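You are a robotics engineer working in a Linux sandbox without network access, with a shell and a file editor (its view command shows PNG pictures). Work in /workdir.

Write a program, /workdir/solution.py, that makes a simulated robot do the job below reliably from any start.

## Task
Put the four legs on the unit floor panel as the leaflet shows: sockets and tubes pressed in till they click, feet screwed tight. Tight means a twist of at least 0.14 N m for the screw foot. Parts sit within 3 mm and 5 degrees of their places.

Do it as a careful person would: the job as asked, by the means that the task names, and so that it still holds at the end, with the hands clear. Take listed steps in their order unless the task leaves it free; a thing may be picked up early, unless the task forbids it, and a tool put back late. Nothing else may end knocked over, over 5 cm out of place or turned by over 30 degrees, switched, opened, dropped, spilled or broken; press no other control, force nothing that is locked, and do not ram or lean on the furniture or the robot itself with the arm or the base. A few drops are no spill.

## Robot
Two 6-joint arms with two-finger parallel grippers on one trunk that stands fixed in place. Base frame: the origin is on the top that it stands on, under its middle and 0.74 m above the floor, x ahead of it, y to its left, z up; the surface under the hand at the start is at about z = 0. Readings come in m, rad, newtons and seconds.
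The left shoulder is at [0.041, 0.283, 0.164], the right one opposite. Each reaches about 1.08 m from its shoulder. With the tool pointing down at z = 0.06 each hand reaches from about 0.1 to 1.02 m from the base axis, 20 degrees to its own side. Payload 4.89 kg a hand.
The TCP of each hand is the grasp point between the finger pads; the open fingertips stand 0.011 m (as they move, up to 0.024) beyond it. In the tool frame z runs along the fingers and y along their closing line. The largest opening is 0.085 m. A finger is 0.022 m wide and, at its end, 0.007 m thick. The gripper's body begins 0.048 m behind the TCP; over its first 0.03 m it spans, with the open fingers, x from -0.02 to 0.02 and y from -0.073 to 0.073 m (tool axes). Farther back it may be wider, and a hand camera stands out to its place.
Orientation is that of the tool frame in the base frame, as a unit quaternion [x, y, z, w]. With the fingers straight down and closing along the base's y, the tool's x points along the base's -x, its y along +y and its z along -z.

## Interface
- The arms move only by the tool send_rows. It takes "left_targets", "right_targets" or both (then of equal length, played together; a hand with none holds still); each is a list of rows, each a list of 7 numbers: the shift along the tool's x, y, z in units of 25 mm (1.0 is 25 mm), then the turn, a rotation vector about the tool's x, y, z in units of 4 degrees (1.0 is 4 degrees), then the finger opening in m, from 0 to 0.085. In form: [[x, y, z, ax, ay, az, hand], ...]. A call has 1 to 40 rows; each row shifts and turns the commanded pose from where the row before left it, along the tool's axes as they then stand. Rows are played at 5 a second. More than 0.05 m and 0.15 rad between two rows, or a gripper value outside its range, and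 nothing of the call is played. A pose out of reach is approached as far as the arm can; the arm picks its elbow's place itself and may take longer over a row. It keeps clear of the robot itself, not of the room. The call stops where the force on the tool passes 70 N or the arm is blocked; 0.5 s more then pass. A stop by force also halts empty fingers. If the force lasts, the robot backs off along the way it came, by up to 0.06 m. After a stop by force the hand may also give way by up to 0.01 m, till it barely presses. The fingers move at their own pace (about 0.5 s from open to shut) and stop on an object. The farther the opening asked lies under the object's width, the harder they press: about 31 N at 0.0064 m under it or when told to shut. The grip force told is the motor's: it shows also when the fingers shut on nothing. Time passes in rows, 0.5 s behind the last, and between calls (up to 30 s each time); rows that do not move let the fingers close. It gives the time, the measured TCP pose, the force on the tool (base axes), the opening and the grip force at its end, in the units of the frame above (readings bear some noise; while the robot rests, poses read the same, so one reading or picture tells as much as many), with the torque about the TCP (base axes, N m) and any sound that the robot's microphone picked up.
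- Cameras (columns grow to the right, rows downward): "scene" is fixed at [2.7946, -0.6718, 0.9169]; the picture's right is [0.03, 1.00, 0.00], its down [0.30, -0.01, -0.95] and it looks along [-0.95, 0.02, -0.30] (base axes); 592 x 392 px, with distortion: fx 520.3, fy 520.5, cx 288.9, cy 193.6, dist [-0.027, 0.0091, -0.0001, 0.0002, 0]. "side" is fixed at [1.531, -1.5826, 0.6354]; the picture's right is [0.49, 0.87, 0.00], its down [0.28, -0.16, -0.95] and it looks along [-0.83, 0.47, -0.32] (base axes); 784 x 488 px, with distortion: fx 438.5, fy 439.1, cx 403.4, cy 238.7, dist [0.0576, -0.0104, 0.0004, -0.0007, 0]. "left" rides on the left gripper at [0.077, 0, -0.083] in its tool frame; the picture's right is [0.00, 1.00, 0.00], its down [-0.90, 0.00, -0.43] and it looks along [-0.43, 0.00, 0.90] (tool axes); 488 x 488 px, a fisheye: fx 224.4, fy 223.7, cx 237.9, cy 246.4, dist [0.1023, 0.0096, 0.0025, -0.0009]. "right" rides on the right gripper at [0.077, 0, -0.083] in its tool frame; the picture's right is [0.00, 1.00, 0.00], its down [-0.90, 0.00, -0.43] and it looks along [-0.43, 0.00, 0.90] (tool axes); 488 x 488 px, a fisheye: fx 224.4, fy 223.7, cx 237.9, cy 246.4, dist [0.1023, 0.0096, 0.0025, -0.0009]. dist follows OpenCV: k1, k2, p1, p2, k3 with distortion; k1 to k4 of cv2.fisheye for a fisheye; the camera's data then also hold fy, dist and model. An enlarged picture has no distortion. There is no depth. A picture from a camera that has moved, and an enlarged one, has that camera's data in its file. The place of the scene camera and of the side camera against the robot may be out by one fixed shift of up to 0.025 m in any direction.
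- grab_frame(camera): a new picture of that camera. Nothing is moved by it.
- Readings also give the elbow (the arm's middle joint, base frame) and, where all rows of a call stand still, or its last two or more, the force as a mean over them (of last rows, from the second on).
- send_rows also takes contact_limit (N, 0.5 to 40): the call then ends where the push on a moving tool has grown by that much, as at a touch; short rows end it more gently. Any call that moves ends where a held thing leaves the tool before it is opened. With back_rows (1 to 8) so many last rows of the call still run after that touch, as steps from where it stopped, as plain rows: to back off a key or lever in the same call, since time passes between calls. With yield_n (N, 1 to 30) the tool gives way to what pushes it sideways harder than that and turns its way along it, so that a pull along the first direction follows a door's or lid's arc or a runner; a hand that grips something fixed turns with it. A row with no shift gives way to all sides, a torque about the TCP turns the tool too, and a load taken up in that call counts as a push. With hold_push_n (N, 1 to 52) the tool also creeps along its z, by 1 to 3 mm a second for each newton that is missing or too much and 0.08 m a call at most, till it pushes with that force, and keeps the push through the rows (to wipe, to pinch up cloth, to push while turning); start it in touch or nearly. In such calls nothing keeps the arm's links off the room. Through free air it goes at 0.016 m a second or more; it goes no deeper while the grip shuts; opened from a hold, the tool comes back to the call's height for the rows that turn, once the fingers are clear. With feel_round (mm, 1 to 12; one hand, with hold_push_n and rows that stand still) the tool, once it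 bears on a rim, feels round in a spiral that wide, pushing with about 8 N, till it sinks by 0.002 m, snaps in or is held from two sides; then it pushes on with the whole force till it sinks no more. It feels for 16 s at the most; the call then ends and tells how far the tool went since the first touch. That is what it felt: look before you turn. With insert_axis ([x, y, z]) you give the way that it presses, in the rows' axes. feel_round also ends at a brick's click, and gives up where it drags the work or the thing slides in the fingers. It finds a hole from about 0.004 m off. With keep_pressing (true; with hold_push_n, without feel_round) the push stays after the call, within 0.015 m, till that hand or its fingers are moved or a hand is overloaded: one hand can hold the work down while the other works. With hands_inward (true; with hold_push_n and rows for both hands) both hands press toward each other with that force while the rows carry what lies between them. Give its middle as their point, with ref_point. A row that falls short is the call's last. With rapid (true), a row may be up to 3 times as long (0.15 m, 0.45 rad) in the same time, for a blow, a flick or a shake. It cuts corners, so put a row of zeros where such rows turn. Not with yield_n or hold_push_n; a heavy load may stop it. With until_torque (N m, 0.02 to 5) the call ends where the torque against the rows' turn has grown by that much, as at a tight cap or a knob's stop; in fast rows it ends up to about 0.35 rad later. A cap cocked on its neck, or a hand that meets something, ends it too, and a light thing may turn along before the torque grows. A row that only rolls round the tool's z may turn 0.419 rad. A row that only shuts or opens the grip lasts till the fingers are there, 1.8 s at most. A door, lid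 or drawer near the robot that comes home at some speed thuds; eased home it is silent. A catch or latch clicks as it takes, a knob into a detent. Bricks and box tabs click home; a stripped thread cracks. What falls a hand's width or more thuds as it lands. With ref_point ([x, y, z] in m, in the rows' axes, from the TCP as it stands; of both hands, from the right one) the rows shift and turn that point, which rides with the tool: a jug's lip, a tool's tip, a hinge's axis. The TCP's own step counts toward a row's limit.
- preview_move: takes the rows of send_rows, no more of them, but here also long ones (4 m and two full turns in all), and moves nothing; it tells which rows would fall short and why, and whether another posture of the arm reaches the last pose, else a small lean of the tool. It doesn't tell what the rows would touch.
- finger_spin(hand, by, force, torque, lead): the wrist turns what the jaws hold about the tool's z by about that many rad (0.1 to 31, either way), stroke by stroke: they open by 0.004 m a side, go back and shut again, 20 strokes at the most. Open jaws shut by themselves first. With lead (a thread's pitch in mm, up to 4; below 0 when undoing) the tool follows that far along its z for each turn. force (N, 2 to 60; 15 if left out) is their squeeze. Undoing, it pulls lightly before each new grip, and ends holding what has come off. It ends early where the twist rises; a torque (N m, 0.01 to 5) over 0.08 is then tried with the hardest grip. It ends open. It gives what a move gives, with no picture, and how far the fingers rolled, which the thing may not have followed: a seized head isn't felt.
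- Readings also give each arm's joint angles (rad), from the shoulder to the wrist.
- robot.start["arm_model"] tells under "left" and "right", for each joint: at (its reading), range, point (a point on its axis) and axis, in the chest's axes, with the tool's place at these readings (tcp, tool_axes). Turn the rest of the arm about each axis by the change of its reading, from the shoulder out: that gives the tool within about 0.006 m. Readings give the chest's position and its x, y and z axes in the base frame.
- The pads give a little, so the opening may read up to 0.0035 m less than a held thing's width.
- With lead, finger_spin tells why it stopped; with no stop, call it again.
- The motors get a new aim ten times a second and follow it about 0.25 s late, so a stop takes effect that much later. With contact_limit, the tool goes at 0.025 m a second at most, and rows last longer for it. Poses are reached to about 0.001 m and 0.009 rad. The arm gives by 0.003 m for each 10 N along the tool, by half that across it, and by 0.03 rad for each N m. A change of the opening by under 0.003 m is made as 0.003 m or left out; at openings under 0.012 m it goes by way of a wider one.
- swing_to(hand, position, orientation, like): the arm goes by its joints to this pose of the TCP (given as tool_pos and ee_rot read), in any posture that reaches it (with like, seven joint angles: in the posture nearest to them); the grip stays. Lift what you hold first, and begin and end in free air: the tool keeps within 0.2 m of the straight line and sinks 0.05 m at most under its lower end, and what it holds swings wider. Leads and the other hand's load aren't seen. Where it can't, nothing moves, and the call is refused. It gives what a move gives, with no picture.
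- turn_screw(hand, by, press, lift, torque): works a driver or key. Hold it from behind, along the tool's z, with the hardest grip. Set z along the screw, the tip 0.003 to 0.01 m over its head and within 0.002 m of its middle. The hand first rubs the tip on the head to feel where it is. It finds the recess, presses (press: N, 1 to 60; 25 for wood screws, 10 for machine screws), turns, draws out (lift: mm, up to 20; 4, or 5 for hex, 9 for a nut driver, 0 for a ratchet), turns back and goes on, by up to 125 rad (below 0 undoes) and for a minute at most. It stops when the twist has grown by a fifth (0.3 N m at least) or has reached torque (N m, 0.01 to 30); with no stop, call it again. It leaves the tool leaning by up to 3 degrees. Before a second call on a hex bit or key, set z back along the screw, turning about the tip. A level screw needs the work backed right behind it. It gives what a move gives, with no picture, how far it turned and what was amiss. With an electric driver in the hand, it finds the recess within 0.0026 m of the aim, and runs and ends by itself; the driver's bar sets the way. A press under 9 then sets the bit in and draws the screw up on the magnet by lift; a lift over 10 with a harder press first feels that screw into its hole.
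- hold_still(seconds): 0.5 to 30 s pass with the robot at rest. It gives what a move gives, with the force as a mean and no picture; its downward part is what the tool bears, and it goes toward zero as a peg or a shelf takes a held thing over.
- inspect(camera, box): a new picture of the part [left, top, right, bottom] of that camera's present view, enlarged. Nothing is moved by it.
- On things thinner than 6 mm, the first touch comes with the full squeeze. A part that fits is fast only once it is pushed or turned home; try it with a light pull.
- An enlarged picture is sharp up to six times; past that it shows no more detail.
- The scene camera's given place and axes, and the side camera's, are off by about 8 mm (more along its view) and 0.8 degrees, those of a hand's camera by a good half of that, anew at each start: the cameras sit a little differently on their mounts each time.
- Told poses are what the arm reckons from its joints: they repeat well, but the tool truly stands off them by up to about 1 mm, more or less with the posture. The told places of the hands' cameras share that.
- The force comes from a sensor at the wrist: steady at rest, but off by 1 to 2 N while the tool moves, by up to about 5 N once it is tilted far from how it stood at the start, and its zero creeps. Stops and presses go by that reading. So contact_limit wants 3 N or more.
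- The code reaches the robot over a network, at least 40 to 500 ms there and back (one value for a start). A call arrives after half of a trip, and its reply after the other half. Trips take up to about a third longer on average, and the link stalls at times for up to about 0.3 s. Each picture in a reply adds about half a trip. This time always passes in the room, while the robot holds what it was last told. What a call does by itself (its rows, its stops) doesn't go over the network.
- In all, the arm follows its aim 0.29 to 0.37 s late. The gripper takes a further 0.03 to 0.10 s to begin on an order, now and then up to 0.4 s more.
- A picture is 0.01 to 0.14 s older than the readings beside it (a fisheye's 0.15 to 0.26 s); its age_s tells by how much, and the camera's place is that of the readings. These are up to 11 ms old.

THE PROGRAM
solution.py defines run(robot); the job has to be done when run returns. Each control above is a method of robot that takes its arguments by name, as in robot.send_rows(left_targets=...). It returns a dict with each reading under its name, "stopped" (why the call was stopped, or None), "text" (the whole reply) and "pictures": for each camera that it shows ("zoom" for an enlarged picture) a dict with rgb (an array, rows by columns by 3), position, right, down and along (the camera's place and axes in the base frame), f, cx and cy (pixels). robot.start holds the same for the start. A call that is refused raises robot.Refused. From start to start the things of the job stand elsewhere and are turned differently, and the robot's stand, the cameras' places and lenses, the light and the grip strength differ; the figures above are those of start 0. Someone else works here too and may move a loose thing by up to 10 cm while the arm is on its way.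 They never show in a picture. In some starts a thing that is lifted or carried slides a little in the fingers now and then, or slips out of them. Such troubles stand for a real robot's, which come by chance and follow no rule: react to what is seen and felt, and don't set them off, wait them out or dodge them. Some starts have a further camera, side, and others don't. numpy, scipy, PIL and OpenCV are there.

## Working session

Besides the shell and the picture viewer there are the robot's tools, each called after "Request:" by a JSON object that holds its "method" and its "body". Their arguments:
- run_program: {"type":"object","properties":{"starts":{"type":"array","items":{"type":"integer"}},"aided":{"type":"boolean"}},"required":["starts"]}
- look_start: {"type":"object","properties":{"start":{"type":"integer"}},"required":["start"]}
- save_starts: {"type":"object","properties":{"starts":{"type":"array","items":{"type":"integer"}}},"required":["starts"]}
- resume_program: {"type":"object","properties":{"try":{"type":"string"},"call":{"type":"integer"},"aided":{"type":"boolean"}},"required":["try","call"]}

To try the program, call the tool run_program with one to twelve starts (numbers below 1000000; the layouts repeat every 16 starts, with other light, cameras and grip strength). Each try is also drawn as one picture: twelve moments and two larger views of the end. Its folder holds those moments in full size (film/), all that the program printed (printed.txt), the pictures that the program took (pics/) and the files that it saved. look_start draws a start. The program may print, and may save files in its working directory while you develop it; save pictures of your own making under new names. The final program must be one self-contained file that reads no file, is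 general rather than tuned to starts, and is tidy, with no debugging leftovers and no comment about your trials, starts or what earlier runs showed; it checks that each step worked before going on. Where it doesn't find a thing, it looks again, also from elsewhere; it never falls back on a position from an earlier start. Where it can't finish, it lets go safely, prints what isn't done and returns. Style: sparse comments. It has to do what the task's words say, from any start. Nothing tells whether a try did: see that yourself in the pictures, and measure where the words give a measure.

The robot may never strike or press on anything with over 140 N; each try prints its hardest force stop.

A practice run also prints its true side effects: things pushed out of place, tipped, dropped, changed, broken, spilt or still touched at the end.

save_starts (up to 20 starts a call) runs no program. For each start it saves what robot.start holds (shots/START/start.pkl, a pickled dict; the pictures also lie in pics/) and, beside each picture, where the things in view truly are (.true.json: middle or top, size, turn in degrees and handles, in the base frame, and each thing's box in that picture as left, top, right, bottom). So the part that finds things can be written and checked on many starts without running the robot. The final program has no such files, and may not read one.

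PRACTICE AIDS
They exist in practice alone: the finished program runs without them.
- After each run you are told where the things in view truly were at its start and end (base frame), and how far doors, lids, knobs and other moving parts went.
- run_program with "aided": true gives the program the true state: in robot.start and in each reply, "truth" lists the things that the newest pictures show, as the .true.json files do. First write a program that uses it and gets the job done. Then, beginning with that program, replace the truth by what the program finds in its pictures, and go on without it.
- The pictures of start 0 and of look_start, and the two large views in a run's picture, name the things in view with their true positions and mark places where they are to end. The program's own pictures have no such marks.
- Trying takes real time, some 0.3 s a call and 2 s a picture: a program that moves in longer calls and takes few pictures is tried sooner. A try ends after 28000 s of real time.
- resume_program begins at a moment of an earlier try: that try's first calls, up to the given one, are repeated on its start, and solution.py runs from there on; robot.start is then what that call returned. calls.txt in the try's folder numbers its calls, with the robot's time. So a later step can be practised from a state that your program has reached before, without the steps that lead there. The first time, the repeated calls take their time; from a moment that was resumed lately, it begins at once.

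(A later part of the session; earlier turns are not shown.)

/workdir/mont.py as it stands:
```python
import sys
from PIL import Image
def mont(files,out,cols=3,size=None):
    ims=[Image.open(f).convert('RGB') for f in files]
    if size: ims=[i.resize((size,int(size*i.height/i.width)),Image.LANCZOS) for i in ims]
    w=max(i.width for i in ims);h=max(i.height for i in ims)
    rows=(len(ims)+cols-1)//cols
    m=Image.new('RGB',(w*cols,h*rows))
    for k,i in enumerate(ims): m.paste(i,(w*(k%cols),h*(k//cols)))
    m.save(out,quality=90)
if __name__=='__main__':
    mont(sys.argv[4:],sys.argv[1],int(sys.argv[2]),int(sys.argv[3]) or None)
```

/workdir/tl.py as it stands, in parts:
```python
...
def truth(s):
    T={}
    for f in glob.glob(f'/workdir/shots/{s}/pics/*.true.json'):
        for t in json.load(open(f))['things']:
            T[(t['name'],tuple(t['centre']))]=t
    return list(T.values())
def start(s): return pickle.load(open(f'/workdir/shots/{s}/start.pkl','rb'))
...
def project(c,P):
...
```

View /workdir/v/m.jpg

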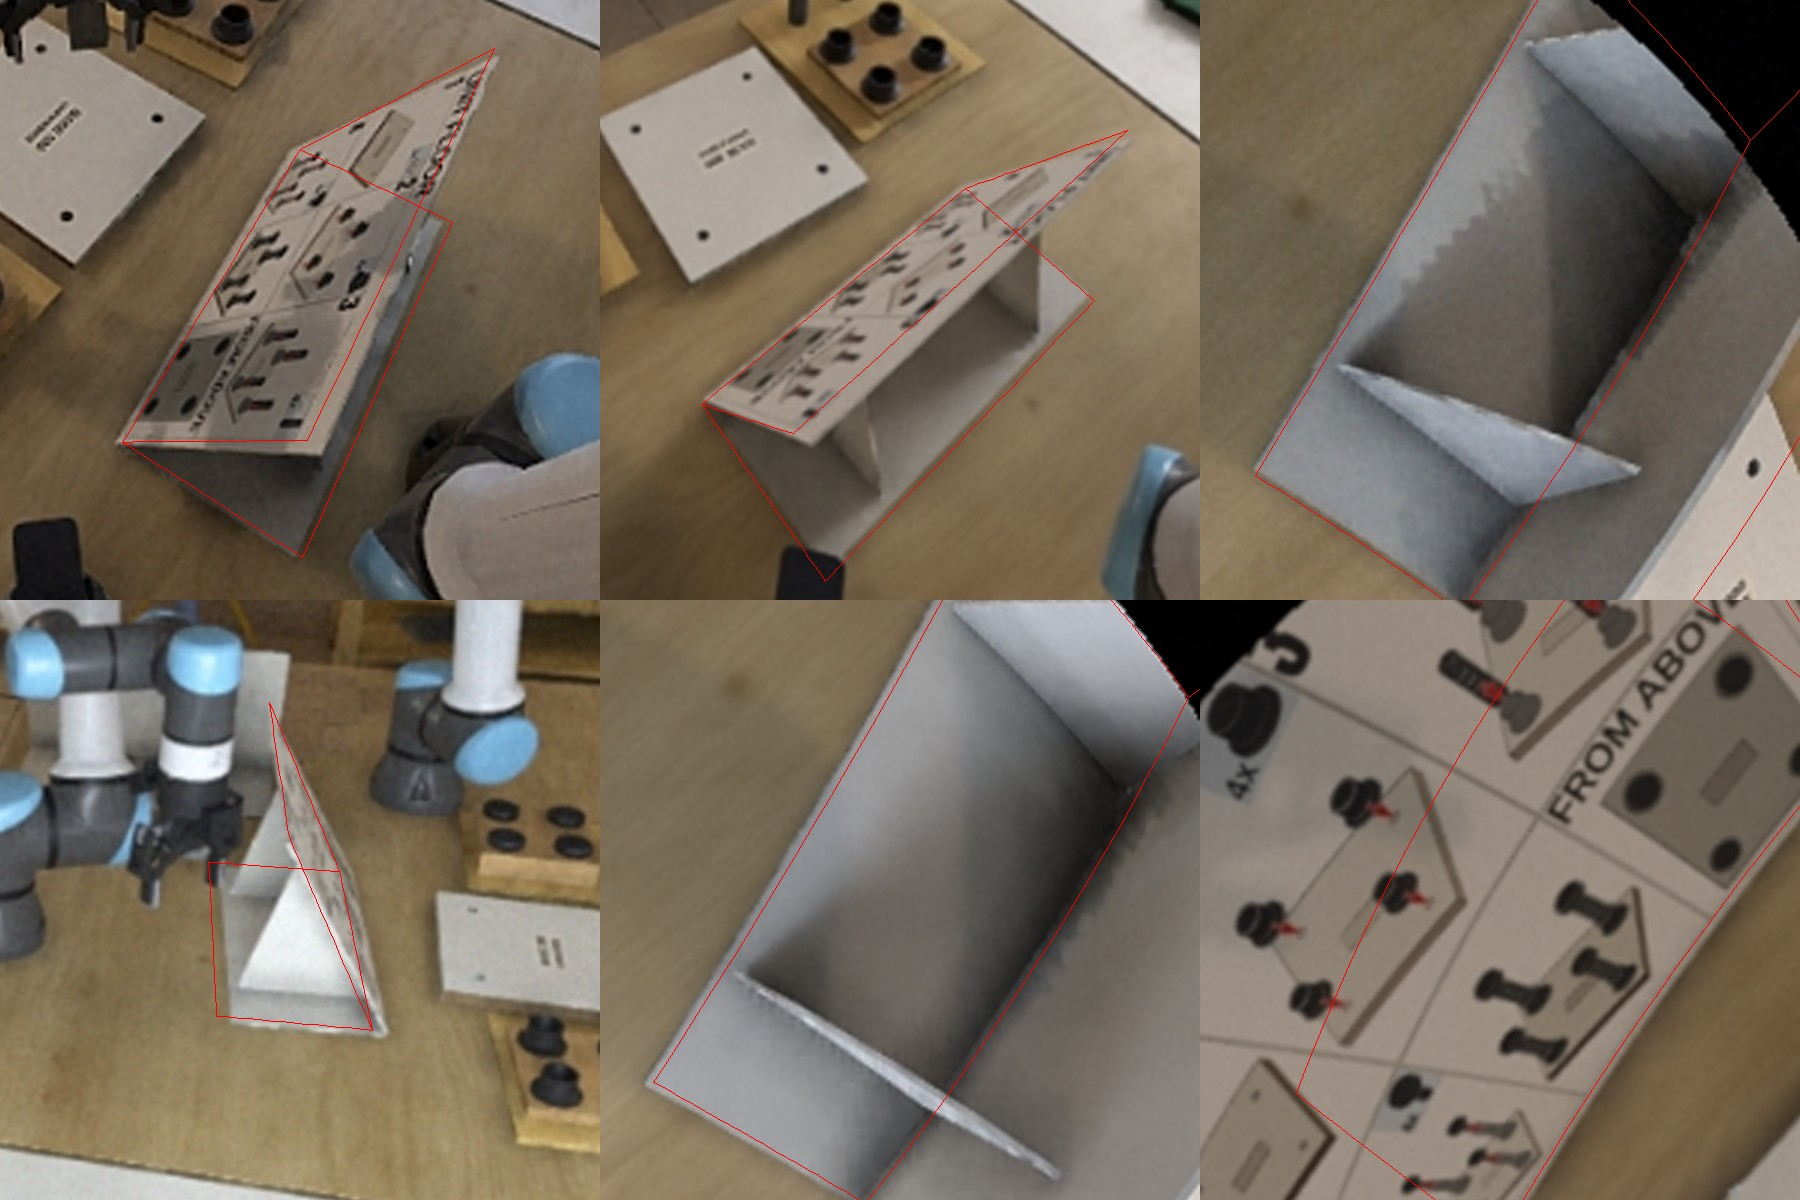

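Request:
{"method": "save_starts", "body": {"starts": [16,17,18,19,20,21,22,23,24,25,26,27,28,29,30,31,43,59]}}

```text
shots/16: start.pkl, pics/000_scene.true.json, pics/000_right.true.json, pics/000_left.true.json, pics/000_side.true.json
shots/17: start.pkl, pics/000_scene.true.json, pics/000_right.true.json, pics/000_left.true.json, pics/000_side.true.json
shots/18: start.pkl, pics/000_scene.true.json, pics/000_right.true.json, pics/000_left.true.json, pics/000_side.true.json
shots/19: start.pkl, pics/000_scene.true.json, pics/000_right.true.json, pics/000_left.true.json, pics/000_side.true.json
shots/20: start.pkl, pics/000_scene.true.json, pics/000_right.true.json, pics/000_left.true.json, pics/000_side.true.json
shots/21: start.pkl, pics/000_scene.true.json, pics/000_right.true.json, pics/000_left.true.json, pics/000_side.true.json
shots/22: start.pkl, pics/000_scene.true.json, pics/000_right.true.json, pics/000_left.true.json, pics/000_side.true.json
shots/23: start.pkl, pics/000_scene.true.json, pics/000_right.true.json, pics/000_left.true.json, pics/000_side.true.json
shots/24: start.pkl, pics/000_scene.true.json, pics/000_right.true.json, pics/000_left.true.json, pics/000_side.true.json
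shots/25: start.pkl, pics/000_scene.true.json, pics/000_right.true.json, pics/000_left.true.json, pics/000_side.true.json
shots/26: start.pkl, pics/000_scene.true.json, pics/000_right.true.json, pics/000_left.true.json, pics/000_side.true.json
shots/27: start.pkl, pics/000_scene.true.json, pics/000_right.true.json, pics/000_left.true.json, pics/000_side.true.json
shots/28: start.pkl, pics/000_scene.true.json, pics/000_right.true.json, pics/000_left.true.json, pics/000_side.true.json
shots/29: start.pkl, pics/000_scene.true.json, pics/000_right.true.json, pics/000_left.true.json, pics/000_side.true.json
shots/30: start.pkl, pics/000_scene.true.json, pics/000_right.true.json, pics/000_left.true.json, pics/000_side.true.json
shots/31: start.pkl, pics/000_scene.true.json, pics/000_right.true.json, pics/000_left.true.json, pics/000_side.true.json
start 43: the simulator could not run this start; take another
shots/59: start.pkl, pics/000_scene.true.json, pics/000_right.true.json, pics/000_left.true.json, pics/000_side.true.json
```

```bash
cd /workdir; cat > kin.py <<'EOF'
import numpy as np
from scipy.spatial.transform import Rotation as Rot
def ik(hand,p,R):
    m=1 if hand=='right' else -1
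    M=np.array([1,m,1.])
    z=R[:,2]*M; w=p*M-0.242*z-np.array([0.06,-0.42,0.164])
    r=np.hypot(w[0],w[1])
    if r<0.15: return None
    q1=np.arctan2(w[1],w[0])-np.arcsin(0.134/r)
    d=np.array([np.cos(q1),np.sin(q1),0]);l=np.array([-d[1],d[0],0])
    a=np.cross(z,l)
    a/=np.linalg.norm(a)+1e-9
    w1=w-0.1*a
    u,v=w1@d,w1[2];D=np.hypot(u,v)
    if D>0.815: return None
    q2=np.arctan2(u,v)-np.arccos((0.425**2+D*D-0.392**2)/(2*0.425*D))
    B=np.array([0.06,-0.42,0.164]);e=0.425*(np.sin(q2)*d+[0,0,np.cos(q2)])
    pts=[B+0.138*l,B+0.138*l+e,B+0.007*l+e,B+w1-0.127*l,B+w1,B+w,p*M-0.05*z]
    return q1,q2,np.array(pts)*M
RAD=[0.055,0.058,0.04,0.042,0.042,0.045]
def leafpts(t):
    a=np.radians(t['yaw']);u=np.array([np.cos(a),np.sin(a),0]);n=np.array([np.sin(a),-np.cos(a),0])
    c=np.array(t['centre'])*[1,1,0]
    return np.array([c+u*s+n*(0.0965-0.1345*h)+[0,0,0.265*h] for s in np.linspace(-.21,.21,43) for h in np.linspace(0,1,12)])
def clear(pts,L):
    out=[]
    for a,b,r in zip(pts[:-1],pts[1:],RAD):
        t=np.clip((L-a)@(b-a)/((b-a)@(b-a)),0,1)
        out.append(np.linalg.norm(L-a-t[:,None]*(b-a),axis=1).min()-r)
    return min(out)
def lean(az,t):
    return Rot.from_euler('z',az).as_matrix()@Rot.from_euler('y',-t).as_matrix()@np.diag([-1,1,-1.])
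EOF
cat > t2.py <<'EOF'
from tl import *
from kin import *
print(ik('right',np.array([0.828,-0.271,0.16]),lean(0,0))[:2], lean(0,0.3)[:,2])
for s in list(range(16))+[27,43,59]:
    T=truth(s)+truth(s%16+16)
    lf=[t for t in T if 'leaf' in t['name']]
    if not lf: print(s,'no leaflet');continue
    L=leafpts(lf[0]);print('==',s,[(t['centre'],t['yaw']) for t in lf])
    T=truth(s)
    items=[(t['name'][4:8],np.array(t['centre'][:2]+[{'leg socket':0.047,'leg tube':0.095,'screw foot':0.055}[t['name']]])) for t in T if 'unit' not in t['name']]
    pn=[t for t in T if 'panel' in t['name']][0];a=np.radians(pn['yaw'])
    for i in(-1,1):
        for j in (-1,1): items.append(('hole',np.array(pn['centre'])+[0,0,0.035]+Rot.from_euler('z',a).apply([i*.092,j*.101,0])))
    for n,p in sorted(items,key=lambda x:x[0]):
        o=[]
        for h in('right','left'):
            k=ik(h,p,lean(0,0)); o.append(clear(k[2],L) if k else -9)
        if max(o)>0.03: continue
        line=f'  {n} {p[:2].round(3)} R {o[0]:.3f} L {o[1]:.3f}'
        for tl in (15,30,45,60,75):
            best=(-9,)
            for h in ('right','left'):
                for az in range(-120,121,10):
                    k=ik(h,p,lean(np.radians(az),np.radians(tl)))
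                    if k: best=max(best,(round(float(clear(k[2],L)),3),h[0],az))
            line+=f' | {tl}: {best}'
        print(line.replace("'",""))
EOF
python3 t2.py
```

```text
(np.float64(0.019495616475000088), np.float64(0.738905813093224)) [ 0.29552021  0.         -0.95533649]
== 0 [([0.298, -0.334, 0.133], 142.0), ([0.298, -0.334, 0.133], 142.0)]
  sock [ 0.732 -0.463] R -0.033 L -9.000 | 15: (-0.029, r, 40) | 30: (-0.027, r, 60) | 45: (-0.025, r, 70) | 60: (-0.022, r, 60) | 75: (-0.019, r, 60)
  sock [ 0.673 -0.382] R -0.026 L -9.000 | 15: (-0.023, r, 0) | 30: (0.131, l, -90) | 45: (0.136, l, -100) | 60: (0.141, l, -110) | 75: (0.132, l, -100)
  sock [ 0.806 -0.41 ] R -0.045 L -9.000 | 15: (-0.039, r, 40) | 30: (-0.036, r, 40) | 45: (-0.035, r, 50) | 60: (-0.035, r, 70) | 75: (-0.035, r, 70)
  sock [ 0.748 -0.328] R -0.036 L -9.000 | 15: (-0.031, r, 0) | 30: (0.204, l, -70) | 45: (0.213, l, -90) | 60: (0.219, l, -100) | 75: (0.212, l, -90)
  tube [ 0.886 -0.353] R -0.046 L -9.000 | 15: (-0.043, r, -90) | 30: (-0.043, r, 120) | 45: (-0.042, r, -70) | 60: (-0.042, r, -40) | 75: (-0.042, r, -50)
  tube [ 0.828 -0.271] R -0.050 L -9.000 | 15: (-0.039, r, 0) | 30: (-0.036, r, 10) | 45: (0.309, l, -70) | 60: (0.313, l, -80) | 75: (0.303, l, -70)
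== 1 [([0.315, -0.345, 0.133], 122.0), ([0.315, -0.345, 0.133], 122.0)]
  sock [ 0.716 -0.357] R 0.018 L -9.000 | 15: (0.025, r, -10) | 30: (0.188, l, -70) | 45: (0.219, l, -80) | 60: (0.223, l, -90) | 75: (0.201, l, -80)
  sock [ 0.784 -0.295] R -0.000 L -9.000 | 15: (0.011, r, 0) | 30: (0.218, l, -60) | 45: (0.251, l, -80) | 60: (0.256, l, -80) | 75: (0.234, l, -80)
  sock [ 0.716 -0.221] R 0.022 L -9.000 | 15: (0.267, l, -70) | 30: (0.293, l, -100) | 45: (0.302, l, -110) | 60: (0.306, l, -110) | 75: (0.307, l, -110)
  tube [ 0.856 -0.229] R -0.024 L -9.000 | 15: (-0.003, r, 10) | 30: (0.233, l, -40) | 45: (0.285, l, -70) | 60: (0.293, l, -80) | 75: (0.278, l, -70)
  tube [ 0.789 -0.155] R 0.002 L -9.000 | 15: (0.299, l, -60) | 30: (0.327, l, -70) | 45: (0.341, l, -80) | 60: (0.345, l, -90) | 75: (0.342, l, -100)
== 2 [([0.332, -0.453, 0.133], 133.0), ([0.332, -0.453, 0.133], 133.0)]
  sock [ 0.731 -0.441] R -0.031 L -9.000 | 15: (-0.022, r, -60) | 30: (-0.014, r, -70) | 45: (-0.008, r, -80) | 60: (-0.003, r, -80) | 75: (-0.004, r, -90)
  sock [ 0.664 -0.367] R -0.011 L -9.000 | 15: (0.001, r, -50) | 30: (0.197, l, -100) | 45: (0.205, l, -110) | 60: (0.209, l, -110) | 75: (0.21, l, -110)
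  sock [ 0.799 -0.379] R -0.026 L -9.000 | 15: (-0.016, r, -70) | 30: (-0.008, r, -70) | 45: (-0.002, r, -70) | 60: (0.001, r, -80) | 75: (0.003, r, -80)
  sock [ 0.732 -0.305] R -0.009 L -9.000 | 15: (0.002, r, -50) | 30: (0.282, l, -90) | 45: (0.29, l, -100) | 60: (0.298, l, -110) | 75: (0.3, l, -110)
  tube [ 0.871 -0.313] R -0.022 L -9.000 | 15: (-0.012, r, -30) | 30: (-0.003, r, -50) | 45: (0.003, r, -60) | 60: (0.007, r, -70) | 75: (0.007, r, -70)
  tube [ 0.804 -0.239] R -0.004 L -9.000 | 15: (0.006, r, -50) | 30: (0.382, l, -70) | 45: (0.394, l, -90) | 60: (0.401, l, -100) | 75: (0.4, l, -100)
== 3 [([0.301, -0.331, 0.133], 120.0), ([0.301, -0.331, 0.133], 120.0)]
  sock [ 0.735 -0.37 ] R 0.012 L -9.000 | 15: (0.02, r, -10) | 30: (0.02, r, -40) | 45: (0.187, l, -70) | 60: (0.194, l, -80) | 75: (0.17, l, -70)
  sock [ 0.799 -0.303] R -0.006 L -9.000 | 15: (0.006, r, 0) | 30: (0.007, r, 0) | 45: (0.226, l, -70) | 60: (0.234, l, -80) | 75: (0.211, l, -70)
  sock [ 0.726 -0.234] R 0.019 L -9.000 | 15: (0.242, l, -70) | 30: (0.275, l, -80) | 45: (0.29, l, -90) | 60: (0.295, l, -100) | 75: (0.291, l, -110)
  tube [ 0.866 -0.231] R -0.030 L -9.000 | 15: (-0.008, r, 20) | 30: (-0.0, r, 10) | 45: (0.266, l, -70) | 60: (0.275, l, -70) | 75: (0.26, l, -70)
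  tube [ 0.793 -0.163] R 0.001 L -9.000 | 15: (0.278, l, -60) | 30: (0.307, l, -70) | 45: (0.321, l, -80) | 60: (0.325, l, -90) | 75: (0.322, l, -100)
== 4 [([0.297, -0.318, 0.133], 120.0), ([0.297, -0.318, 0.133], 120.0)]
  sock [ 0.74  -0.376] R 0.013 L -9.000 | 15: (0.021, r, -10) | 30: (0.021, r, -30) | 45: (0.17, l, -70) | 60: (0.178, l, -80) | 75: (0.153, l, -70)
  sock [ 0.807 -0.313] R -0.007 L -9.000 | 15: (0.006, r, 10) | 30: (0.007, r, 0) | 45: (0.203, l, -70) | 60: (0.211, l, -70) | 75: (0.185, l, -70)
  sock [ 0.738 -0.241] R 0.017 L -9.000 | 15: (0.224, l, -70) | 30: (0.259, l, -80) | 45: (0.275, l, -90) | 60: (0.279, l, -100) | 75: (0.274, l, -110)
  tube [ 0.878 -0.246] R -0.033 L -9.000 | 15: (-0.01, r, 20) | 30: (-0.001, r, 0) | 45: (0.235, l, -60) | 60: (0.248, l, -70) | 75: (0.232, l, -60)
  tube [ 0.809 -0.173] R -0.004 L -9.000 | 15: (0.254, l, -60) | 30: (0.288, l, -70) | 45: (0.303, l, -80) | 60: (0.308, l, -90) | 75: (0.304, l, -100)
== 5 [([0.306, -0.366, 0.133], 121.0), ([0.306, -0.366, 0.133], 121.0)]
  sock [ 0.732 -0.378] R -0.002 L -9.000 | 15: (0.006, r, -20) | 30: (0.006, r, -30) | 45: (0.21, l, -70) | 60: (0.217, l, -80) | 75: (0.193, l, -70)
  sock [ 0.662 -0.307] R 0.019 L -9.000 | 15: (0.22, l, -100) | 30: (0.231, l, -120) | 45: (0.237, l, -120) | 60: (0.241, l, -120) | 75: (0.243, l, -120)
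  sock [ 0.797 -0.313] R -0.017 L -9.000 | 15: (-0.007, r, 10) | 30: (-0.005, r, -10) | 45: (0.247, l, -70) | 60: (0.254, l, -80) | 75: (0.23, l, -70)
  sock [ 0.727 -0.242] R 0.005 L -9.000 | 15: (0.266, l, -70) | 30: (0.301, l, -80) | 45: (0.316, l, -100) | 60: (0.319, l, -100) | 75: (0.319, l, -110)
  tube [ 0.867 -0.244] R -0.039 L -9.000 | 15: (-0.019, r, 10) | 30: (-0.012, r, 10) | 45: (0.284, l, -60) | 60: (0.297, l, -70) | 75: (0.277, l, -60)
  tube [ 0.796 -0.173] R -0.012 L -9.000 | 15: (0.301, l, -60) | 30: (0.335, l, -70) | 45: (0.35, l, -80) | 60: (0.355, l, -90) | 75: (0.351, l, -100)
== 6 [([0.295, -0.324, 0.133], 124.0), ([0.295, -0.324, 0.133], 124.0)]
  sock [ 0.738 -0.381] R 0.003 L -9.000 | 15: (0.011, r, -20) | 30: (0.01, r, -20) | 45: (0.182, l, -70) | 60: (0.189, l, -80) | 75: (0.164, l, -70)
  sock [ 0.671 -0.307] R 0.023 L -9.000 | 15: (0.204, l, -80) | 30: (0.216, l, -110) | 45: (0.224, l, -120) | 60: (0.228, l, -120) | 75: (0.23, l, -120)
  sock [ 0.806 -0.319] R -0.015 L -9.000 | 15: (-0.004, r, 20) | 30: (-0.002, r, 0) | 45: (0.213, l, -70) | 60: (0.222, l, -70) | 75: (0.194, l, -60)
  sock [ 0.739 -0.245] R 0.006 L -9.000 | 15: (0.238, l, -70) | 30: (0.273, l, -80) | 45: (0.289, l, -90) | 60: (0.292, l, -100) | 75: (0.286, l, -110)
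  tube [ 0.879 -0.253] R -0.040 L -9.000 | 15: (-0.018, r, 10) | 30: (-0.011, r, 10) | 45: (0.24, l, -50) | 60: (0.256, l, -60) | 75: (0.238, l, -60)
  tube [ 0.812 -0.179] R -0.014 L -9.000 | 15: (0.263, l, -60) | 30: (0.3, l, -70) | 45: (0.315, l, -80) | 60: (0.319, l, -90) | 75: (0.314, l, -100)
== 7 [([0.289, -0.32, 0.133], 126.0), ([0.289, -0.32, 0.133], 126.0)]
  sock [ 0.733 -0.37 ] R -0.000 L -9.000 | 15: (0.007, r, -20) | 30: (0.006, r, -20) | 45: (0.202, l, -80) | 60: (0.209, l, -80) | 75: (0.183, l, -70)
  sock [ 0.659 -0.302] R 0.019 L -9.000 | 15: (0.199, l, -110) | 30: (0.208, l, -120) | 45: (0.214, l, -120) | 60: (0.218, l, -120) | 75: (0.219, l, -120)
  sock [ 0.795 -0.302] R -0.016 L -9.000 | 15: (-0.005, r, 0) | 30: (0.196, l, -50) | 45: (0.243, l, -70) | 60: (0.247, l, -80) | 75: (0.226, l, -70)
  sock [ 0.721 -0.234] R 0.006 L -9.000 | 15: (0.258, l, -70) | 30: (0.286, l, -90) | 45: (0.294, l, -100) | 60: (0.299, l, -110) | 75: (0.298, l, -110)
  tube [ 0.861 -0.229] R -0.037 L -9.000 | 15: (-0.017, r, 10) | 30: (-0.011, r, 20) | 45: (0.278, l, -70) | 60: (0.285, l, -70) | 75: (0.271, l, -70)
  tube [ 0.787 -0.162] R -0.010 L -9.000 | 15: (0.29, l, -60) | 30: (0.316, l, -70) | 45: (0.328, l, -80) | 60: (0.33, l, -90) | 75: (0.327, l, -100)
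== 8 [([0.254, -0.283, 0.133], 140.0)]
  sock [ 0.742 -0.381] R -0.021 L -9.000 | 15: (-0.016, r, 30) | 30: (-0.016, r, 50) | 45: (0.219, l, -70) | 60: (0.223, l, -80) | 75: (0.201, l, -70)
  sock [ 0.668 -0.314] R -0.008 L -9.000 | 15: (0.175, l, -100) | 30: (0.184, l, -120) | 45: (0.187, l, -120) | 60: (0.19, l, -120) | 75: (0.19, l, -120)
  sock [ 0.804 -0.313] R -0.034 L -9.000 | 15: (-0.026, r, 30) | 30: (-0.025, r, 40) | 45: (0.252, l, -70) | 60: (0.257, l, -70) | 75: (0.236, l, -70)
  sock [ 0.73  -0.246] R -0.019 L -9.000 | 15: (0.249, l, -100) | 30: (0.257, l, -110) | 45: (0.266, l, -120) | 60: (0.27, l, -120) | 75: (0.271, l, -120)
  tube [ 0.87 -0.24] R -0.054 L -9.000 | 15: (-0.037, r, 20) | 30: (-0.031, r, 10) | 45: (0.282, l, -60) | 60: (0.288, l, -70) | 75: (0.275, l, -60)
  tube [ 0.795 -0.173] R -0.033 L -9.000 | 15: (0.296, l, -50) | 30: (0.319, l, -70) | 45: (0.327, l, -80) | 60: (0.327, l, -80) | 75: (0.322, l, -100)
== 9 [([0.29, -0.118, 0.133], 152.0), ([0.29, -0.118, 0.133], 152.0)]
  tube [ 0.89  -0.064] R -0.041 L -9.000 | 15: (0.192, l, -40) | 30: (0.209, l, -50) | 45: (0.214, l, -60) | 60: (0.213, l, -60) | 75: (0.209, l, -90)
== 10 [([0.328, -0.1, 0.133], 150.0), ([0.328, -0.1, 0.133], 150.0)]
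  tube [ 0.869 -0.025] R -0.021 L -9.000 | 15: (0.185, l, -40) | 30: (0.197, l, -50) | 45: (0.201, l, -60) | 60: (0.2, l, -60) | 75: (0.198, l, -90)
11 no leaflet
== 12 [([0.263, -0.3, 0.133], 140.0), ([0.263, -0.3, 0.133], 140.0)]
  sock [ 0.695 -0.338] R -0.020 L -9.000 | 15: (-0.015, r, -20) | 30: (0.192, l, -100) | 45: (0.198, l, -110) | 60: (0.199, l, -110) | 75: (0.198, l, -110)
  sock [ 0.764 -0.276] R -0.033 L -9.000 | 15: (-0.025, r, 10) | 30: (0.267, l, -90) | 45: (0.274, l, -100) | 60: (0.282, l, -110) | 75: (0.281, l, -110)
  tube [ 0.836 -0.211] R -0.048 L -9.000 | 15: (-0.035, r, 20) | 30: (0.304, l, -60) | 45: (0.321, l, -70) | 60: (0.323, l, -80) | 75: (0.312, l, -70)
== 13 [([0.302, -0.075, 0.133], 140.0), ([0.302, -0.075, 0.133], 140.0)]
== 14 [([0.286, -0.357, 0.133], 121.0), ([0.286, -0.357, 0.133], 121.0)]
  sock [ 0.731 -0.444] R -0.016 L -9.000 | 15: (-0.01, r, -20) | 30: (-0.01, r, -40) | 45: (-0.018, r, -50) | 60: (-0.027, r, 60) | 75: (-0.032, r, 60)
  sock [ 0.662 -0.371] R 0.002 L -9.000 | 15: (0.009, r, -30) | 30: (0.203, l, -90) | 45: (0.214, l, -110) | 60: (0.217, l, -110) | 75: (0.218, l, -110)
  sock [ 0.798 -0.38 ] R -0.029 L -9.000 | 15: (-0.02, r, 0) | 30: (-0.019, r, -10) | 45: (-0.027, r, -20) | 60: (-0.04, r, 70) | 75: (-0.042, r, 30)
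  sock [ 0.729 -0.308] R -0.008 L -9.000 | 15: (-0.0, r, -10) | 30: (0.251, l, -80) | 45: (0.275, l, -90) | 60: (0.28, l, -90) | 75: (0.262, l, -110)
  tube [ 0.869 -0.313] R -0.047 L -9.000 | 15: (-0.029, r, 10) | 30: (-0.023, r, -10) | 45: (-0.027, r, -10) | 60: (-0.041, r, -10) | 75: (-0.042, r, 40)
  tube [ 0.799 -0.24 ] R -0.020 L -9.000 | 15: (-0.006, r, -10) | 30: (0.29, l, -70) | 45: (0.312, l, -80) | 60: (0.318, l, -90) | 75: (0.306, l, -100)
== 15 [([0.351, -0.135, 0.133], 153.0), ([0.351, -0.135, 0.133], 153.0)]
27 no leaflet
43 no leaflet
== 59 [([0.402, -0.28, 0.133], 100.0)]Traceback (most recent call last):
  File "/workdir/t2.py", line 10, in <module>
    items=[(t['name'][4:8],np.array(t['centre'][:2]+[{'leg socket':0.047,'leg tube':0.095,'screw foot':0.055}[t['name']]])) for t in T if 'unit' not in t['name']]
                                                     ~~~~~~~~~~~~~~~~~~~~~~~~~~~~~~~~~~~~~~~~~~~~~~~~~~~~~~~~^^^^^^^^^^^
KeyError: 'brown spares box left lid wing'
```

```bash
cd /workdir; cat > t3.py <<'EOF'
from tl import *
from kin import *
k=ik('right',np.array([0.828,-0.271,0.16]),lean(0,0))
print('clearance at the pushed pose',clear(k[2],leafpts({'centre':[0.323,-0.305,0],'yaw':134})))
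for p in ([0.74,-0.395,0.2],[0.673,-0.382,0.1]):
    print(p,clear(ik('right',np.array(p),lean(0,0))[2],leafpts({'centre':[0.298,-0.334,0],'yaw':142})))
for s in (11,27,59):
    print(s,[(t['name'],t['centre'],t['yaw']) for t in truth(s) if t['name'][:3] not in('leg','scr')], start(s)['right_tool_pos'])
# same layouts?
for s in range(16):
    a={(t['name'],tuple(t['centre'])) for t in truth(s)};b={(t['name'],tuple(t['centre'])) for t in truth(s+16)}
    print(s,len(a),len(b),len(a&b),[x for x in a|b if x[0][:3] not in('leg','scr','uni')], list(start(s+16)['pictures']), np.round(start(s+16)['pictures']['scene']['position'],2))
EOF
python3 t3.py
```

```text
clearance at the pushed pose 0.0030140487727872006
[0.74, -0.395, 0.2] -0.024417301777053594
[0.673, -0.382, 0.1] -0.021455655143399838Traceback (most recent call last):
  File "/workdir/t3.py", line 8, in <module>
    print(s,[(t['name'],t['centre'],t['yaw']) for t in truth(s) if t['name'][:3] not in('leg','scr')], start(s)['right_tool_pos'])
                                    ~^^^^^^^
KeyError: 'yaw'
```

```bash
cd /workdir; sed -i "s/t\['centre'\],t\['yaw'\]) for t in truth(s) if/t['centre'],t.get('yaw')) for t in truth(s) if/" t3.py; python3 t3.py; python3 mont.py v/m.jpg 3 0 shots/27/pics/000_scene.png shots/59/pics/000_scene.png shots/25/pics/000_scene.png shots/18/pics/000_scene.png shots/24/pics/000_scene.png shots/28/pics/000_scene.png
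```

```text
clearance at the pushed pose 0.0030140487727872006
[0.74, -0.395, 0.2] -0.024417301777053594
[0.673, -0.382, 0.1] -0.021455655143399838
11 [('unit floor panel', [0.759, -0.231, 0.009], 81.0), ('unit floor parts board', [0.81, 0.071, 0.023], 87.0), ('brown spares box left lid wing', [0.46, 0.409, 0.002], None), ('brown spares box tuck flap', [0.34, 0.318, 0.002], None)] [0.3743, -0.629, 0.4287]
27 [('unit floor panel', [0.759, -0.231, 0.009], 81.0), ('unit floor parts board', [0.81, 0.071, 0.023], 87.0), ('brown spares box left lid wing', [0.46, 0.409, 0.002], None), ('brown spares box tuck flap', [0.34, 0.318, 0.002], None)] [0.3818, -0.6277, 0.4092]
59 [('unit floor panel', [0.759, -0.232, 0.009], 81.0), ('unit floor leaflet', [0.402, -0.28, 0.133], 100.0), ('brown spares box left lid wing', [0.461, 0.409, 0.002], None), ('unit floor parts board', [0.81, 0.07, 0.023], 87.0)] [0.5206, -0.2092, 0.3109]
0 16 15 15 [] ['scene', 'right', 'left', 'side'] [ 1.47 -0.96  1.14]
1 16 16 16 [] ['scene', 'right', 'left', 'side'] [0.54 2.62 1.33]
2 16 16 16 [] ['scene', 'right', 'left', 'side'] [-0.07 -0.01  0.82]
3 15 16 15 [] ['scene', 'right', 'left', 'side'] [0.01 0.64 1.37]
4 16 15 15 [] ['scene', 'right', 'left', 'side'] [-0.07 -0.    0.83]
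5 16 16 16 [] ['scene', 'right', 'left', 'side'] [0.21 2.69 1.33]
6 16 16 16 [] ['scene', 'right', 'left', 'side'] [0.13 1.33 0.53]
7 16 16 16 [] ['scene', 'right', 'left', 'side'] [-0.07 -0.02  0.82]
8 15 14 14 [] ['scene', 'right', 'left', 'side'] [-0.07 -0.02  0.82]
9 15 15 14 [] ['scene', 'right', 'left', 'side'] [ 1.59 -0.86  1.51]
10 15 15 15 [] ['scene', 'right', 'left', 'side'] [ 1.23 -0.51  1.34]
11 16 16 16 [('brown spares box left lid wing', (0.46, 0.409, 0.002)), ('brown spares box tuck flap', (0.34, 0.318, 0.002))] ['scene', 'right', 'left', 'side'] [-0.06 -0.02  0.84]
12 15 15 15 [] ['scene', 'right', 'left', 'side'] [ 2.3  -0.71  0.8 ]
13 14 14 14 [] ['scene', 'right', 'left', 'side'] [-0.07  0.03  0.83]
14 16 16 16 [] ['scene', 'right', 'left', 'side'] [0.4  2.   1.13]
15 15 15 14 [] ['scene', 'right', 'left', 'side'] [ 2.58 -0.02  1.36]
```

View /workdir/v/m.jpg

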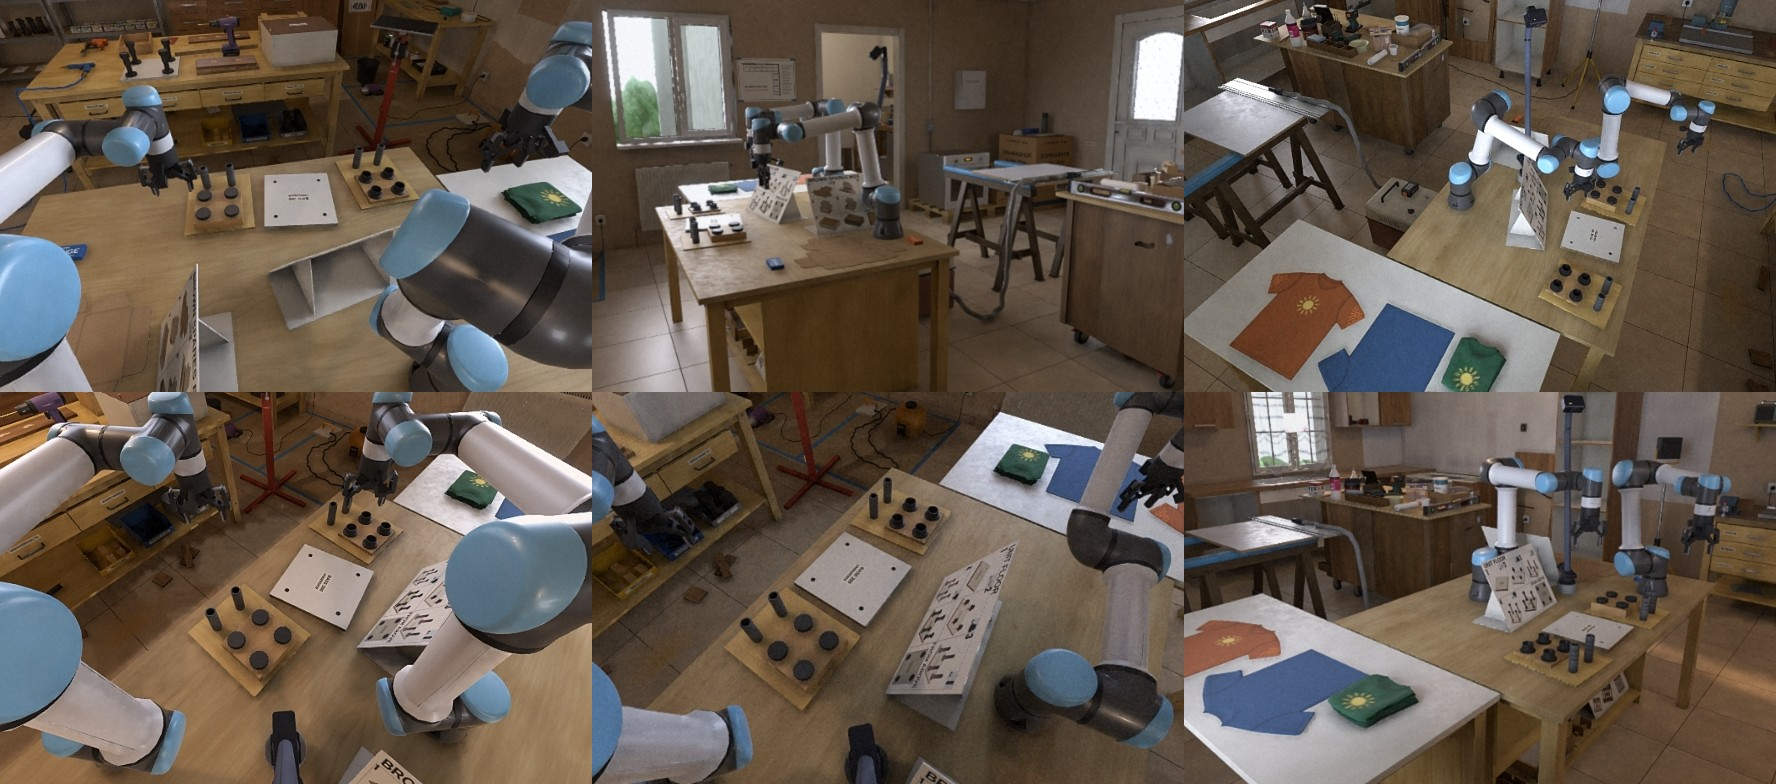

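```bash
cd /workdir; cat > t4.py <<'EOF'
from tl import *
from kin import *
import itertools
def T_all(s):
    T={}
    for k in (s,s+16,s+48):
        for t in truth(k):
            if 'yaw' in t and not any(t['name']==u['name'] and np.linalg.norm(np.subtract(t['centre'],u['centre']))<.01 for u in T.values()): T[len(T)]=t
    return list(T.values())
def rectpts(t,n=14):
    a=np.radians(t['yaw']);sx,sy=t['size'][0]/2,t['size'][1]/2
    q=np.array([[sx,sy],[sx,-sy],[-sx,-sy],[-sx,sy],[sx,sy]]);q=np.concatenate([np.linspace(q[i],q[i+1],n) for i in range(4)])
    return q@np.array([[np.cos(a),np.sin(a)],[-np.sin(a),np.cos(a)]])+t['centre'][:2]
def sheet_dist(P,c,a):
    u=np.array([np.cos(a),np.sin(a),0]);n=np.array([np.sin(a),-np.cos(a),0])
    o=np.array([c[0],c[1],0])+0.0965*n;v=(-0.1345*n+[0,0,.265])/0.2972
    D=P-o;s=np.clip(D@u,-.21,.21);h=np.clip(D@v,0,.2972)
    return np.linalg.norm(D-s[:,None]*u-h[:,None]*v,axis=1)
def foot_dist(P,c,a):
    D=P-c;x=np.abs(D@[np.cos(a),np.sin(a)])-.21;y=np.abs(D@[np.sin(a),-np.cos(a)])-.0965
    return np.where((x<0)&(y<0),np.maximum(x,y),np.hypot(np.maximum(x,0),np.maximum(y,0)))
if __name__=='__main__':
  for s in range(16):
    T=T_all(s);lf=[t for t in T if 'leaf' in t['name']][0]
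    items=[(t['name'][4:8],np.array(t['centre'][:2]+[{'leg socket':0.047,'leg tube':0.095,'screw foot':0.055}[t['name']]])) for t in T if t['name'][:3] in('leg','scr')]
    pn=[t for t in T if 'panel' in t['name']][0];a=np.radians(pn['yaw'])
    for i in(-1,1):
        for j in (-1,1): items.append(('hole',np.array(pn['centre'])+[0,0,0.035]+Rot.from_euler('z',a).apply([i*.092,j*.101,0])))
    P=[];R=[];nr=0
    for n,p in items:
        kl=ik('left',p,lean(0,0));kr=ik('right',p,lean(0,0))
        k=kl if (kl and n not in('hole',) and np.hypot(p[0]-.06,p[1]-.42)<0.86) else kr or kl
        nr+=k is kr
        for a_,b_,r in zip(k[2][:-1],k[2][1:],RAD):
            P.append(np.linspace(a_,b_,15));R+=[r]*15
    P=np.concatenate(P);R=np.array(R);m=P[:,2]<0.36;P=P[m];R=R[m]
    O=np.concatenate([rectpts(t) for t in T if 'panel' in t['name'] or 'board' in t['name']])
    c0=np.array(lf['centre'][:2]);a0=np.radians(lf['yaw'])
    res=[]
    for dx in np.arange(-.16,.161,.01):
      for dy in np.arange(-.16,.161,.01):
        for da in np.radians(np.arange(-45,46,5)):
            c=c0+[dx,dy];cost=np.hypot(dx,dy)+.15*abs(da)
            if cost>.2: continue
            f=min(foot_dist(O,c,a0+da).min(),foot_dist(np.array([[.06,-.42],[-0.05,0]]),c,a0+da).min()-.08)
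            if f<0.015: continue
            res.append((cost,(sheet_dist(P,c,a0+da)-R).min(),dx,dy,np.degrees(da),f))
    res=np.array(sorted(res))
    print(s,nr,'now %.3f'%(sheet_dist(P,c0,a0)-R).min(),'gap %.3f'%foot_dist(O,c0,a0).min(),*[res[res[:,1]>m][:1,1:].round(3) for m in(0.005,0.02,0.035)])
EOF
python3 t4.py
```

```text
0 10 now -0.054 gap 0.035 [[ 0.009  0.09  -0.13   0.     0.024]] [[ 0.022  0.09  -0.13   5.     0.02 ]] [[ 0.036  0.09  -0.16   0.     0.025]]
1 10 now -0.022 gap 0.043 [[ 0.005  0.09  -0.07   0.     0.019]] [[ 0.021  0.08  -0.14   0.     0.071]] [[ 0.036  0.11  -0.14   0.     0.048]]
2 10 now -0.032 gap 0.057 [[ 0.007  0.04  -0.03   0.     0.021]] [[ 0.024  0.04  -0.05   0.     0.018]] [[ 0.036  0.05  -0.06   0.     0.028]]
3 10 now -0.027 gap 0.029 [[ 0.005  0.1   -0.11  -5.     0.017]] [[ 0.021  0.11  -0.15   0.     0.054]] []
4 10 now -0.029 gap 0.072 [[0.006 0.06  0.02  0.    0.041]] [[0.021 0.08  0.03  0.    0.019]] []
5 10 now -0.040 gap 0.040 [[ 0.006  0.04  -0.13   0.     0.03 ]] [[ 0.022  0.06  -0.14   0.     0.043]] [[ 0.036  0.08  -0.15   0.     0.059]]
6 10 now -0.040 gap 0.052 [[ 0.006  0.08  -0.16   0.     0.05 ]] [] []
7 10 now -0.037 gap 0.094 [[0.005 0.06  0.02  0.    0.046]] [[0.022 0.07  0.05  0.    0.015]] []
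8 10 now -0.043 gap 0.109 [[0.005 0.05  0.06  0.    0.031]] [[0.021 0.    0.13  0.    0.017]] []
9 8 now -0.040 gap 0.074 [[  0.014  -0.05    0.15  -10.      0.019]] [[  0.025  -0.06    0.16  -10.      0.018]] []
10 7 now -0.020 gap 0.074 [[ 0.005 -0.02   0.08   0.     0.018]] [[ 0.023 -0.07   0.15  -5.     0.019]] []Traceback (most recent call last):
  File "/workdir/t4.py", line 34, in <module>
    for a_,b_,r in zip(k[2][:-1],k[2][1:],RAD):
                       ~^^^
TypeError: 'NoneType' object is not subscriptable
```

```bash
cd /workdir; cat > t5.py <<'EOF'
from tl import *
from scipy import ndimage as ni
out=[]
for s in [0,1,2,3,4,5,6,7,14,16,17,18,19,20,21,22,23,30]:
    c=start(s)['pictures']['right'];pn=[t for t in truth(s) if 'panel' in t['name']][0]
    a=np.radians(pn['yaw']);g=np.arange(-160,161)*.001
    X,Y=np.meshgrid(g,g)
    P=np.stack([pn['centre'][0]+X*np.cos(a)-Y*np.sin(a),pn['centre'][1]+X*np.sin(a)+Y*np.cos(a),X*0+.018],-1)
    uv=project(c,P).astype(np.float32)
    im=cv2.remap(c['rgb'],uv[...,0],uv[...,1],cv2.INTER_LINEAR).mean(2)
    H=[]
    for i,j in((-1,-1),(-1,1),(1,1),(1,-1)):
        m=(np.hypot(X-i*.095,Y-j*.104)<.02);w=np.clip(np.median(im[m])*.8-im,0,None)*m
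        H.append([(w*X).sum()/w.sum(),(w*Y).sum()/w.sum(),2*np.sqrt((w>w.max()*.35).sum()/np.pi)*.001])
    H=np.array(H);print(s,(H[:,:2].mean(0)*1000).round(1),[round(float(np.linalg.norm(H[i,:2]-H[i-1,:2])*1000),1) for i in range(4)],H[:,2].mean().round(4))
    out.append([np.linalg.norm(H[i,:2]-H[i-1,:2]) for i in range(4)])
print(np.median(out,0))
EOF
python3 t5.py
```

```text
0 [ 1.9 -1. ] [179.7, 189.4, 179.2, 189.7] 0.0143
1 [5.4 1.8] [181.2, 190.7, 181.0, 190.5] 0.0128
2 [-0.6  3.7] [190.0, 206.8, 180.6, 192.2] 0.0143
3 [1.8 0.9] [177.8, 187.7, 177.9, 187.5] 0.014
4 [4.4 5.6] [182.7, 193.3, 182.1, 192.5] 0.0139
5 [6.  1.5] [181.7, 191.6, 181.3, 191.4] 0.0139
6 [0.5 0.4] [179.8, 189.7, 179.5, 189.2] 0.0141
7 [-2.2  3.5] [180.0, 189.5, 179.8, 190.0] 0.0132
14 [-3.3  3.9] [179.3, 189.3, 178.8, 189.5] 0.0137
16 [-2.3  7.9] [180.8, 191.0, 179.5, 192.3] 0.0117
17 [2.  6.1] [182.3, 192.2, 181.5, 192.3] 0.0137
18 [-2.3  5.7] [180.3, 190.3, 179.1, 191.0] 0.0134
19 [-9.3 -3.1] [179.7, 187.1, 180.0, 190.3] 0.011
20 [ 3.1 -0.4] [178.2, 188.1, 177.5, 187.9] 0.0134
21 [0.  3.7] [178.3, 188.8, 177.8, 188.2] 0.0131
22 [-6.1  6.2] [182.2, 192.0, 179.8, 192.1] 0.0126
23 [-3.   4.9] [179.2, 189.1, 177.9, 189.4] 0.0126
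30 [5.6 5.2] [177.7, 188.1, 174.6, 186.8] 0.0103
[0.17991961 0.18960317 0.17950921 0.19012795]
```

```bash
cd /workdir; cat > xlib.py <<'EOF'
import numpy as np, cv2, pickle, time
from scipy.spatial.transform import Rotation as Rot
def down(yaw=0.0, pitch=0.0):
    return Rot.from_euler('z',yaw).as_matrix()@np.diag([-1,1,-1.])@Rot.from_euler('y',pitch).as_matrix()
SKIP=('time_s','chest','left_','right_','left joints','right joints')
class X:
    def __init__(s,robot):
        s.robot=robot;s.r=robot.start;s.g={'left':0.085,'right':0.085}
    def pose(s,h):
        r=s.r; return np.array(r[h+'_tool_pos']),Rot.from_quat(r[h+'_ee_rot']).as_matrix()
    def show(s,h,tag):
        r=s.r
        ex=[l for l in r['text'].split('\n') if not l.startswith(SKIP)]
        R=s.pose(h)[1]
        print(f"{tag} t={r['time_s']} p={r[h+'_tool_pos']} z={np.round(R[:2,2],4)} F={r[h+'_force']} T={r[h+'_ft_torque']} w={r[h+'_gripper_width']} g={r[h+'_grip_force']} q7={r[h+'_joint angles'][6]} stop={r['stopped']}",ex)
    def call(s,h,name,tag='',**k):
        s.r=getattr(s.robot,name)(**k);s.show(h,name+' '+tag);return s.r
    def move(s,h,p1,R1=None,g=None,step=0.03,settle=1,tag='',**k):
        p,R=s.pose(h)
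        if R1 is None: R1=R
        if g is not None: s.g[h]=g
        rv=Rot.from_matrix(R.T@R1).as_rotvec();p1=np.array(p1)
        n=int(max(np.ceil(np.linalg.norm(p1-p)/step),np.ceil(np.linalg.norm(rv)/0.12),1))
        rows=[];Rc=R.copy()
        for i in range(n):
            rows.append(list(Rc.T@(p1-p)/n/0.025)+list(np.degrees(rv/n)/4)+[s.g[h]])
            Rc=Rc@Rot.from_rotvec(rv/n).as_matrix()
        rows+=[[0]*6+[s.g[h]]]*settle
        return s.call(h,'send_rows',tag+str(np.round(p1,4)),**{h+'_targets':rows},**k)
    def still(s,h,n,g=None,tag='',**k):
        if g is not None: s.g[h]=g
        return s.call(h,'send_rows',tag,**{h+'_targets':[[0]*6+[s.g[h]]]*n},**k)
    def look(s,cam,P,half):
        c=s.robot.start['pictures'][cam] if cam in('side','scene') else None
        d=np.array(P)-c['position'];u=c['f']*(d@c['right'])/(d@c['along'])+c['cx'];v=c['f']*(d@c['down'])/(d@c['along'])+c['cy']
        s.robot.inspect(camera=cam,box=[int(u-half),int(v-half*.66),int(u+half),int(v+half*.66)])
def things(r,name): return [t for t in r['truth'] if t['name']==name]
def holes(r):
    pn=things(r,'unit floor panel')[0]
    return [np.array(pn['centre'])*[1,1,0]+Rot.from_euler('z',pn['yaw'],degrees=True).apply([i*.09,j*.095,0]) for i,j in((-1,-1),(-1,1),(1,1),(1,-1))]
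EOF
cat > e1.py <<'EOF'
def run(robot):
    x=X(robot);r=robot.start;Z=np.array([0,0,1.])
    H=holes(r);print(H)
    h='left';R=down(np.radians(45))
    S=sorted([np.array(t['centre'])*[1,1,0] for t in things(r,'leg socket')],key=lambda p:-p[1])[0]
    T=sorted([np.array(t['centre'])*[1,1,0] for t in things(r,'leg tube')],key=lambda p:p[1])[2]
    F=sorted([np.array(t['centre'])*[1,1,0] for t in things(r,'screw foot')],key=lambda p:-p[0])[0]
    hole=max(H,key=lambda p:p[0])
    x.move(h,[0.5,0.4,0.3],R)
    x.move(h,S+0.2*Z,R)
    x.move(h,S+0.09*Z,R,g=0.06)
    x.still(h,3)
    x.move(h,S+0.09*Z,R)
    x.move(h,S+0.047*Z,R,step=0.01,contact_limit=8)
    x.still(h,3,g=0.0)
    robot.grab_frame(camera=h)
    x.move(h,S+0.10*Z,R,step=0.01)
    robot.inspect(camera=h,box=[140,200,340,400])
    x.look('side',S+0.08*Z,45)
    x.move(h,hole+0.10*Z,R)
    x.move(h,hole+0.065*Z,R)
    robot.inspect(camera=h,box=[140,200,340,400])
    x.move(h,hole+0.03*Z,R,step=0.002,contact_limit=5,settle=0)
    x.still(h,2)
    for f in (8,15,22,30,38):
        x.still(h,5,hold_push_n=f,tag=str(f))
    x.move(h,x.pose(h)[0]+0.008*Z,R,step=0.001,contact_limit=12,tag='pull',settle=0)
    x.still(h,3,g=0.06)
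    x.move(h,hole+0.2*Z,R)
    print(things(robot.grab_frame(camera=h),'leg socket'))
    # tube
    x.move(h,T+0.2*Z,R)
    x.move(h,T+0.13*Z,R)
    x.move(h,T+0.09*Z,R,step=0.01,contact_limit=8)
    x.still(h,3,g=0.0)
    x.move(h,T+0.2*Z,R,step=0.02)
    robot.inspect(camera=h,box=[140,160,340,400])
    x.move(h,hole+0.2*Z,R)
    x.move(h,hole+0.14*Z,R)
    robot.inspect(camera=h,box=[140,160,340,400])
    x.move(h,hole+0.09*Z,R,step=0.002,contact_limit=5,settle=0)
    x.still(h,2)
    for f in (8,15,22,30,38):
        x.still(h,5,hold_push_n=f,tag=str(f))
    x.move(h,x.pose(h)[0]+0.008*Z,R,step=0.001,contact_limit=12,tag='pull',settle=0)
    x.still(h,3,g=0.075)
    x.move(h,hole+0.22*Z,R)
    print(things(robot.grab_frame(camera=h),'leg tube'))
    # foot
    x.move(h,F+0.22*Z,R)
    x.move(h,F+0.09*Z,R)
    x.move(h,F+0.058*Z,R,step=0.01,contact_limit=8)
    x.still(h,3,g=0.0)
    x.move(h,F+0.2*Z,R,step=0.02)
    robot.inspect(camera=h,box=[140,160,340,400])
    x.move(h,hole+0.2*Z,R)
    x.look('side',hole+0.12*Z,50)
    x.move(h,hole+0.18*Z,R)
    x.move(h,hole+0.13*Z,R,step=0.002,contact_limit=5,settle=0)
    x.still(h,2)
    x.look('side',hole+0.12*Z,50)
    print(things(robot.grab_frame(camera=h),'screw foot'))
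EOF
cat xlib.py e1.py > solution.py
```

```text
(no output)
```

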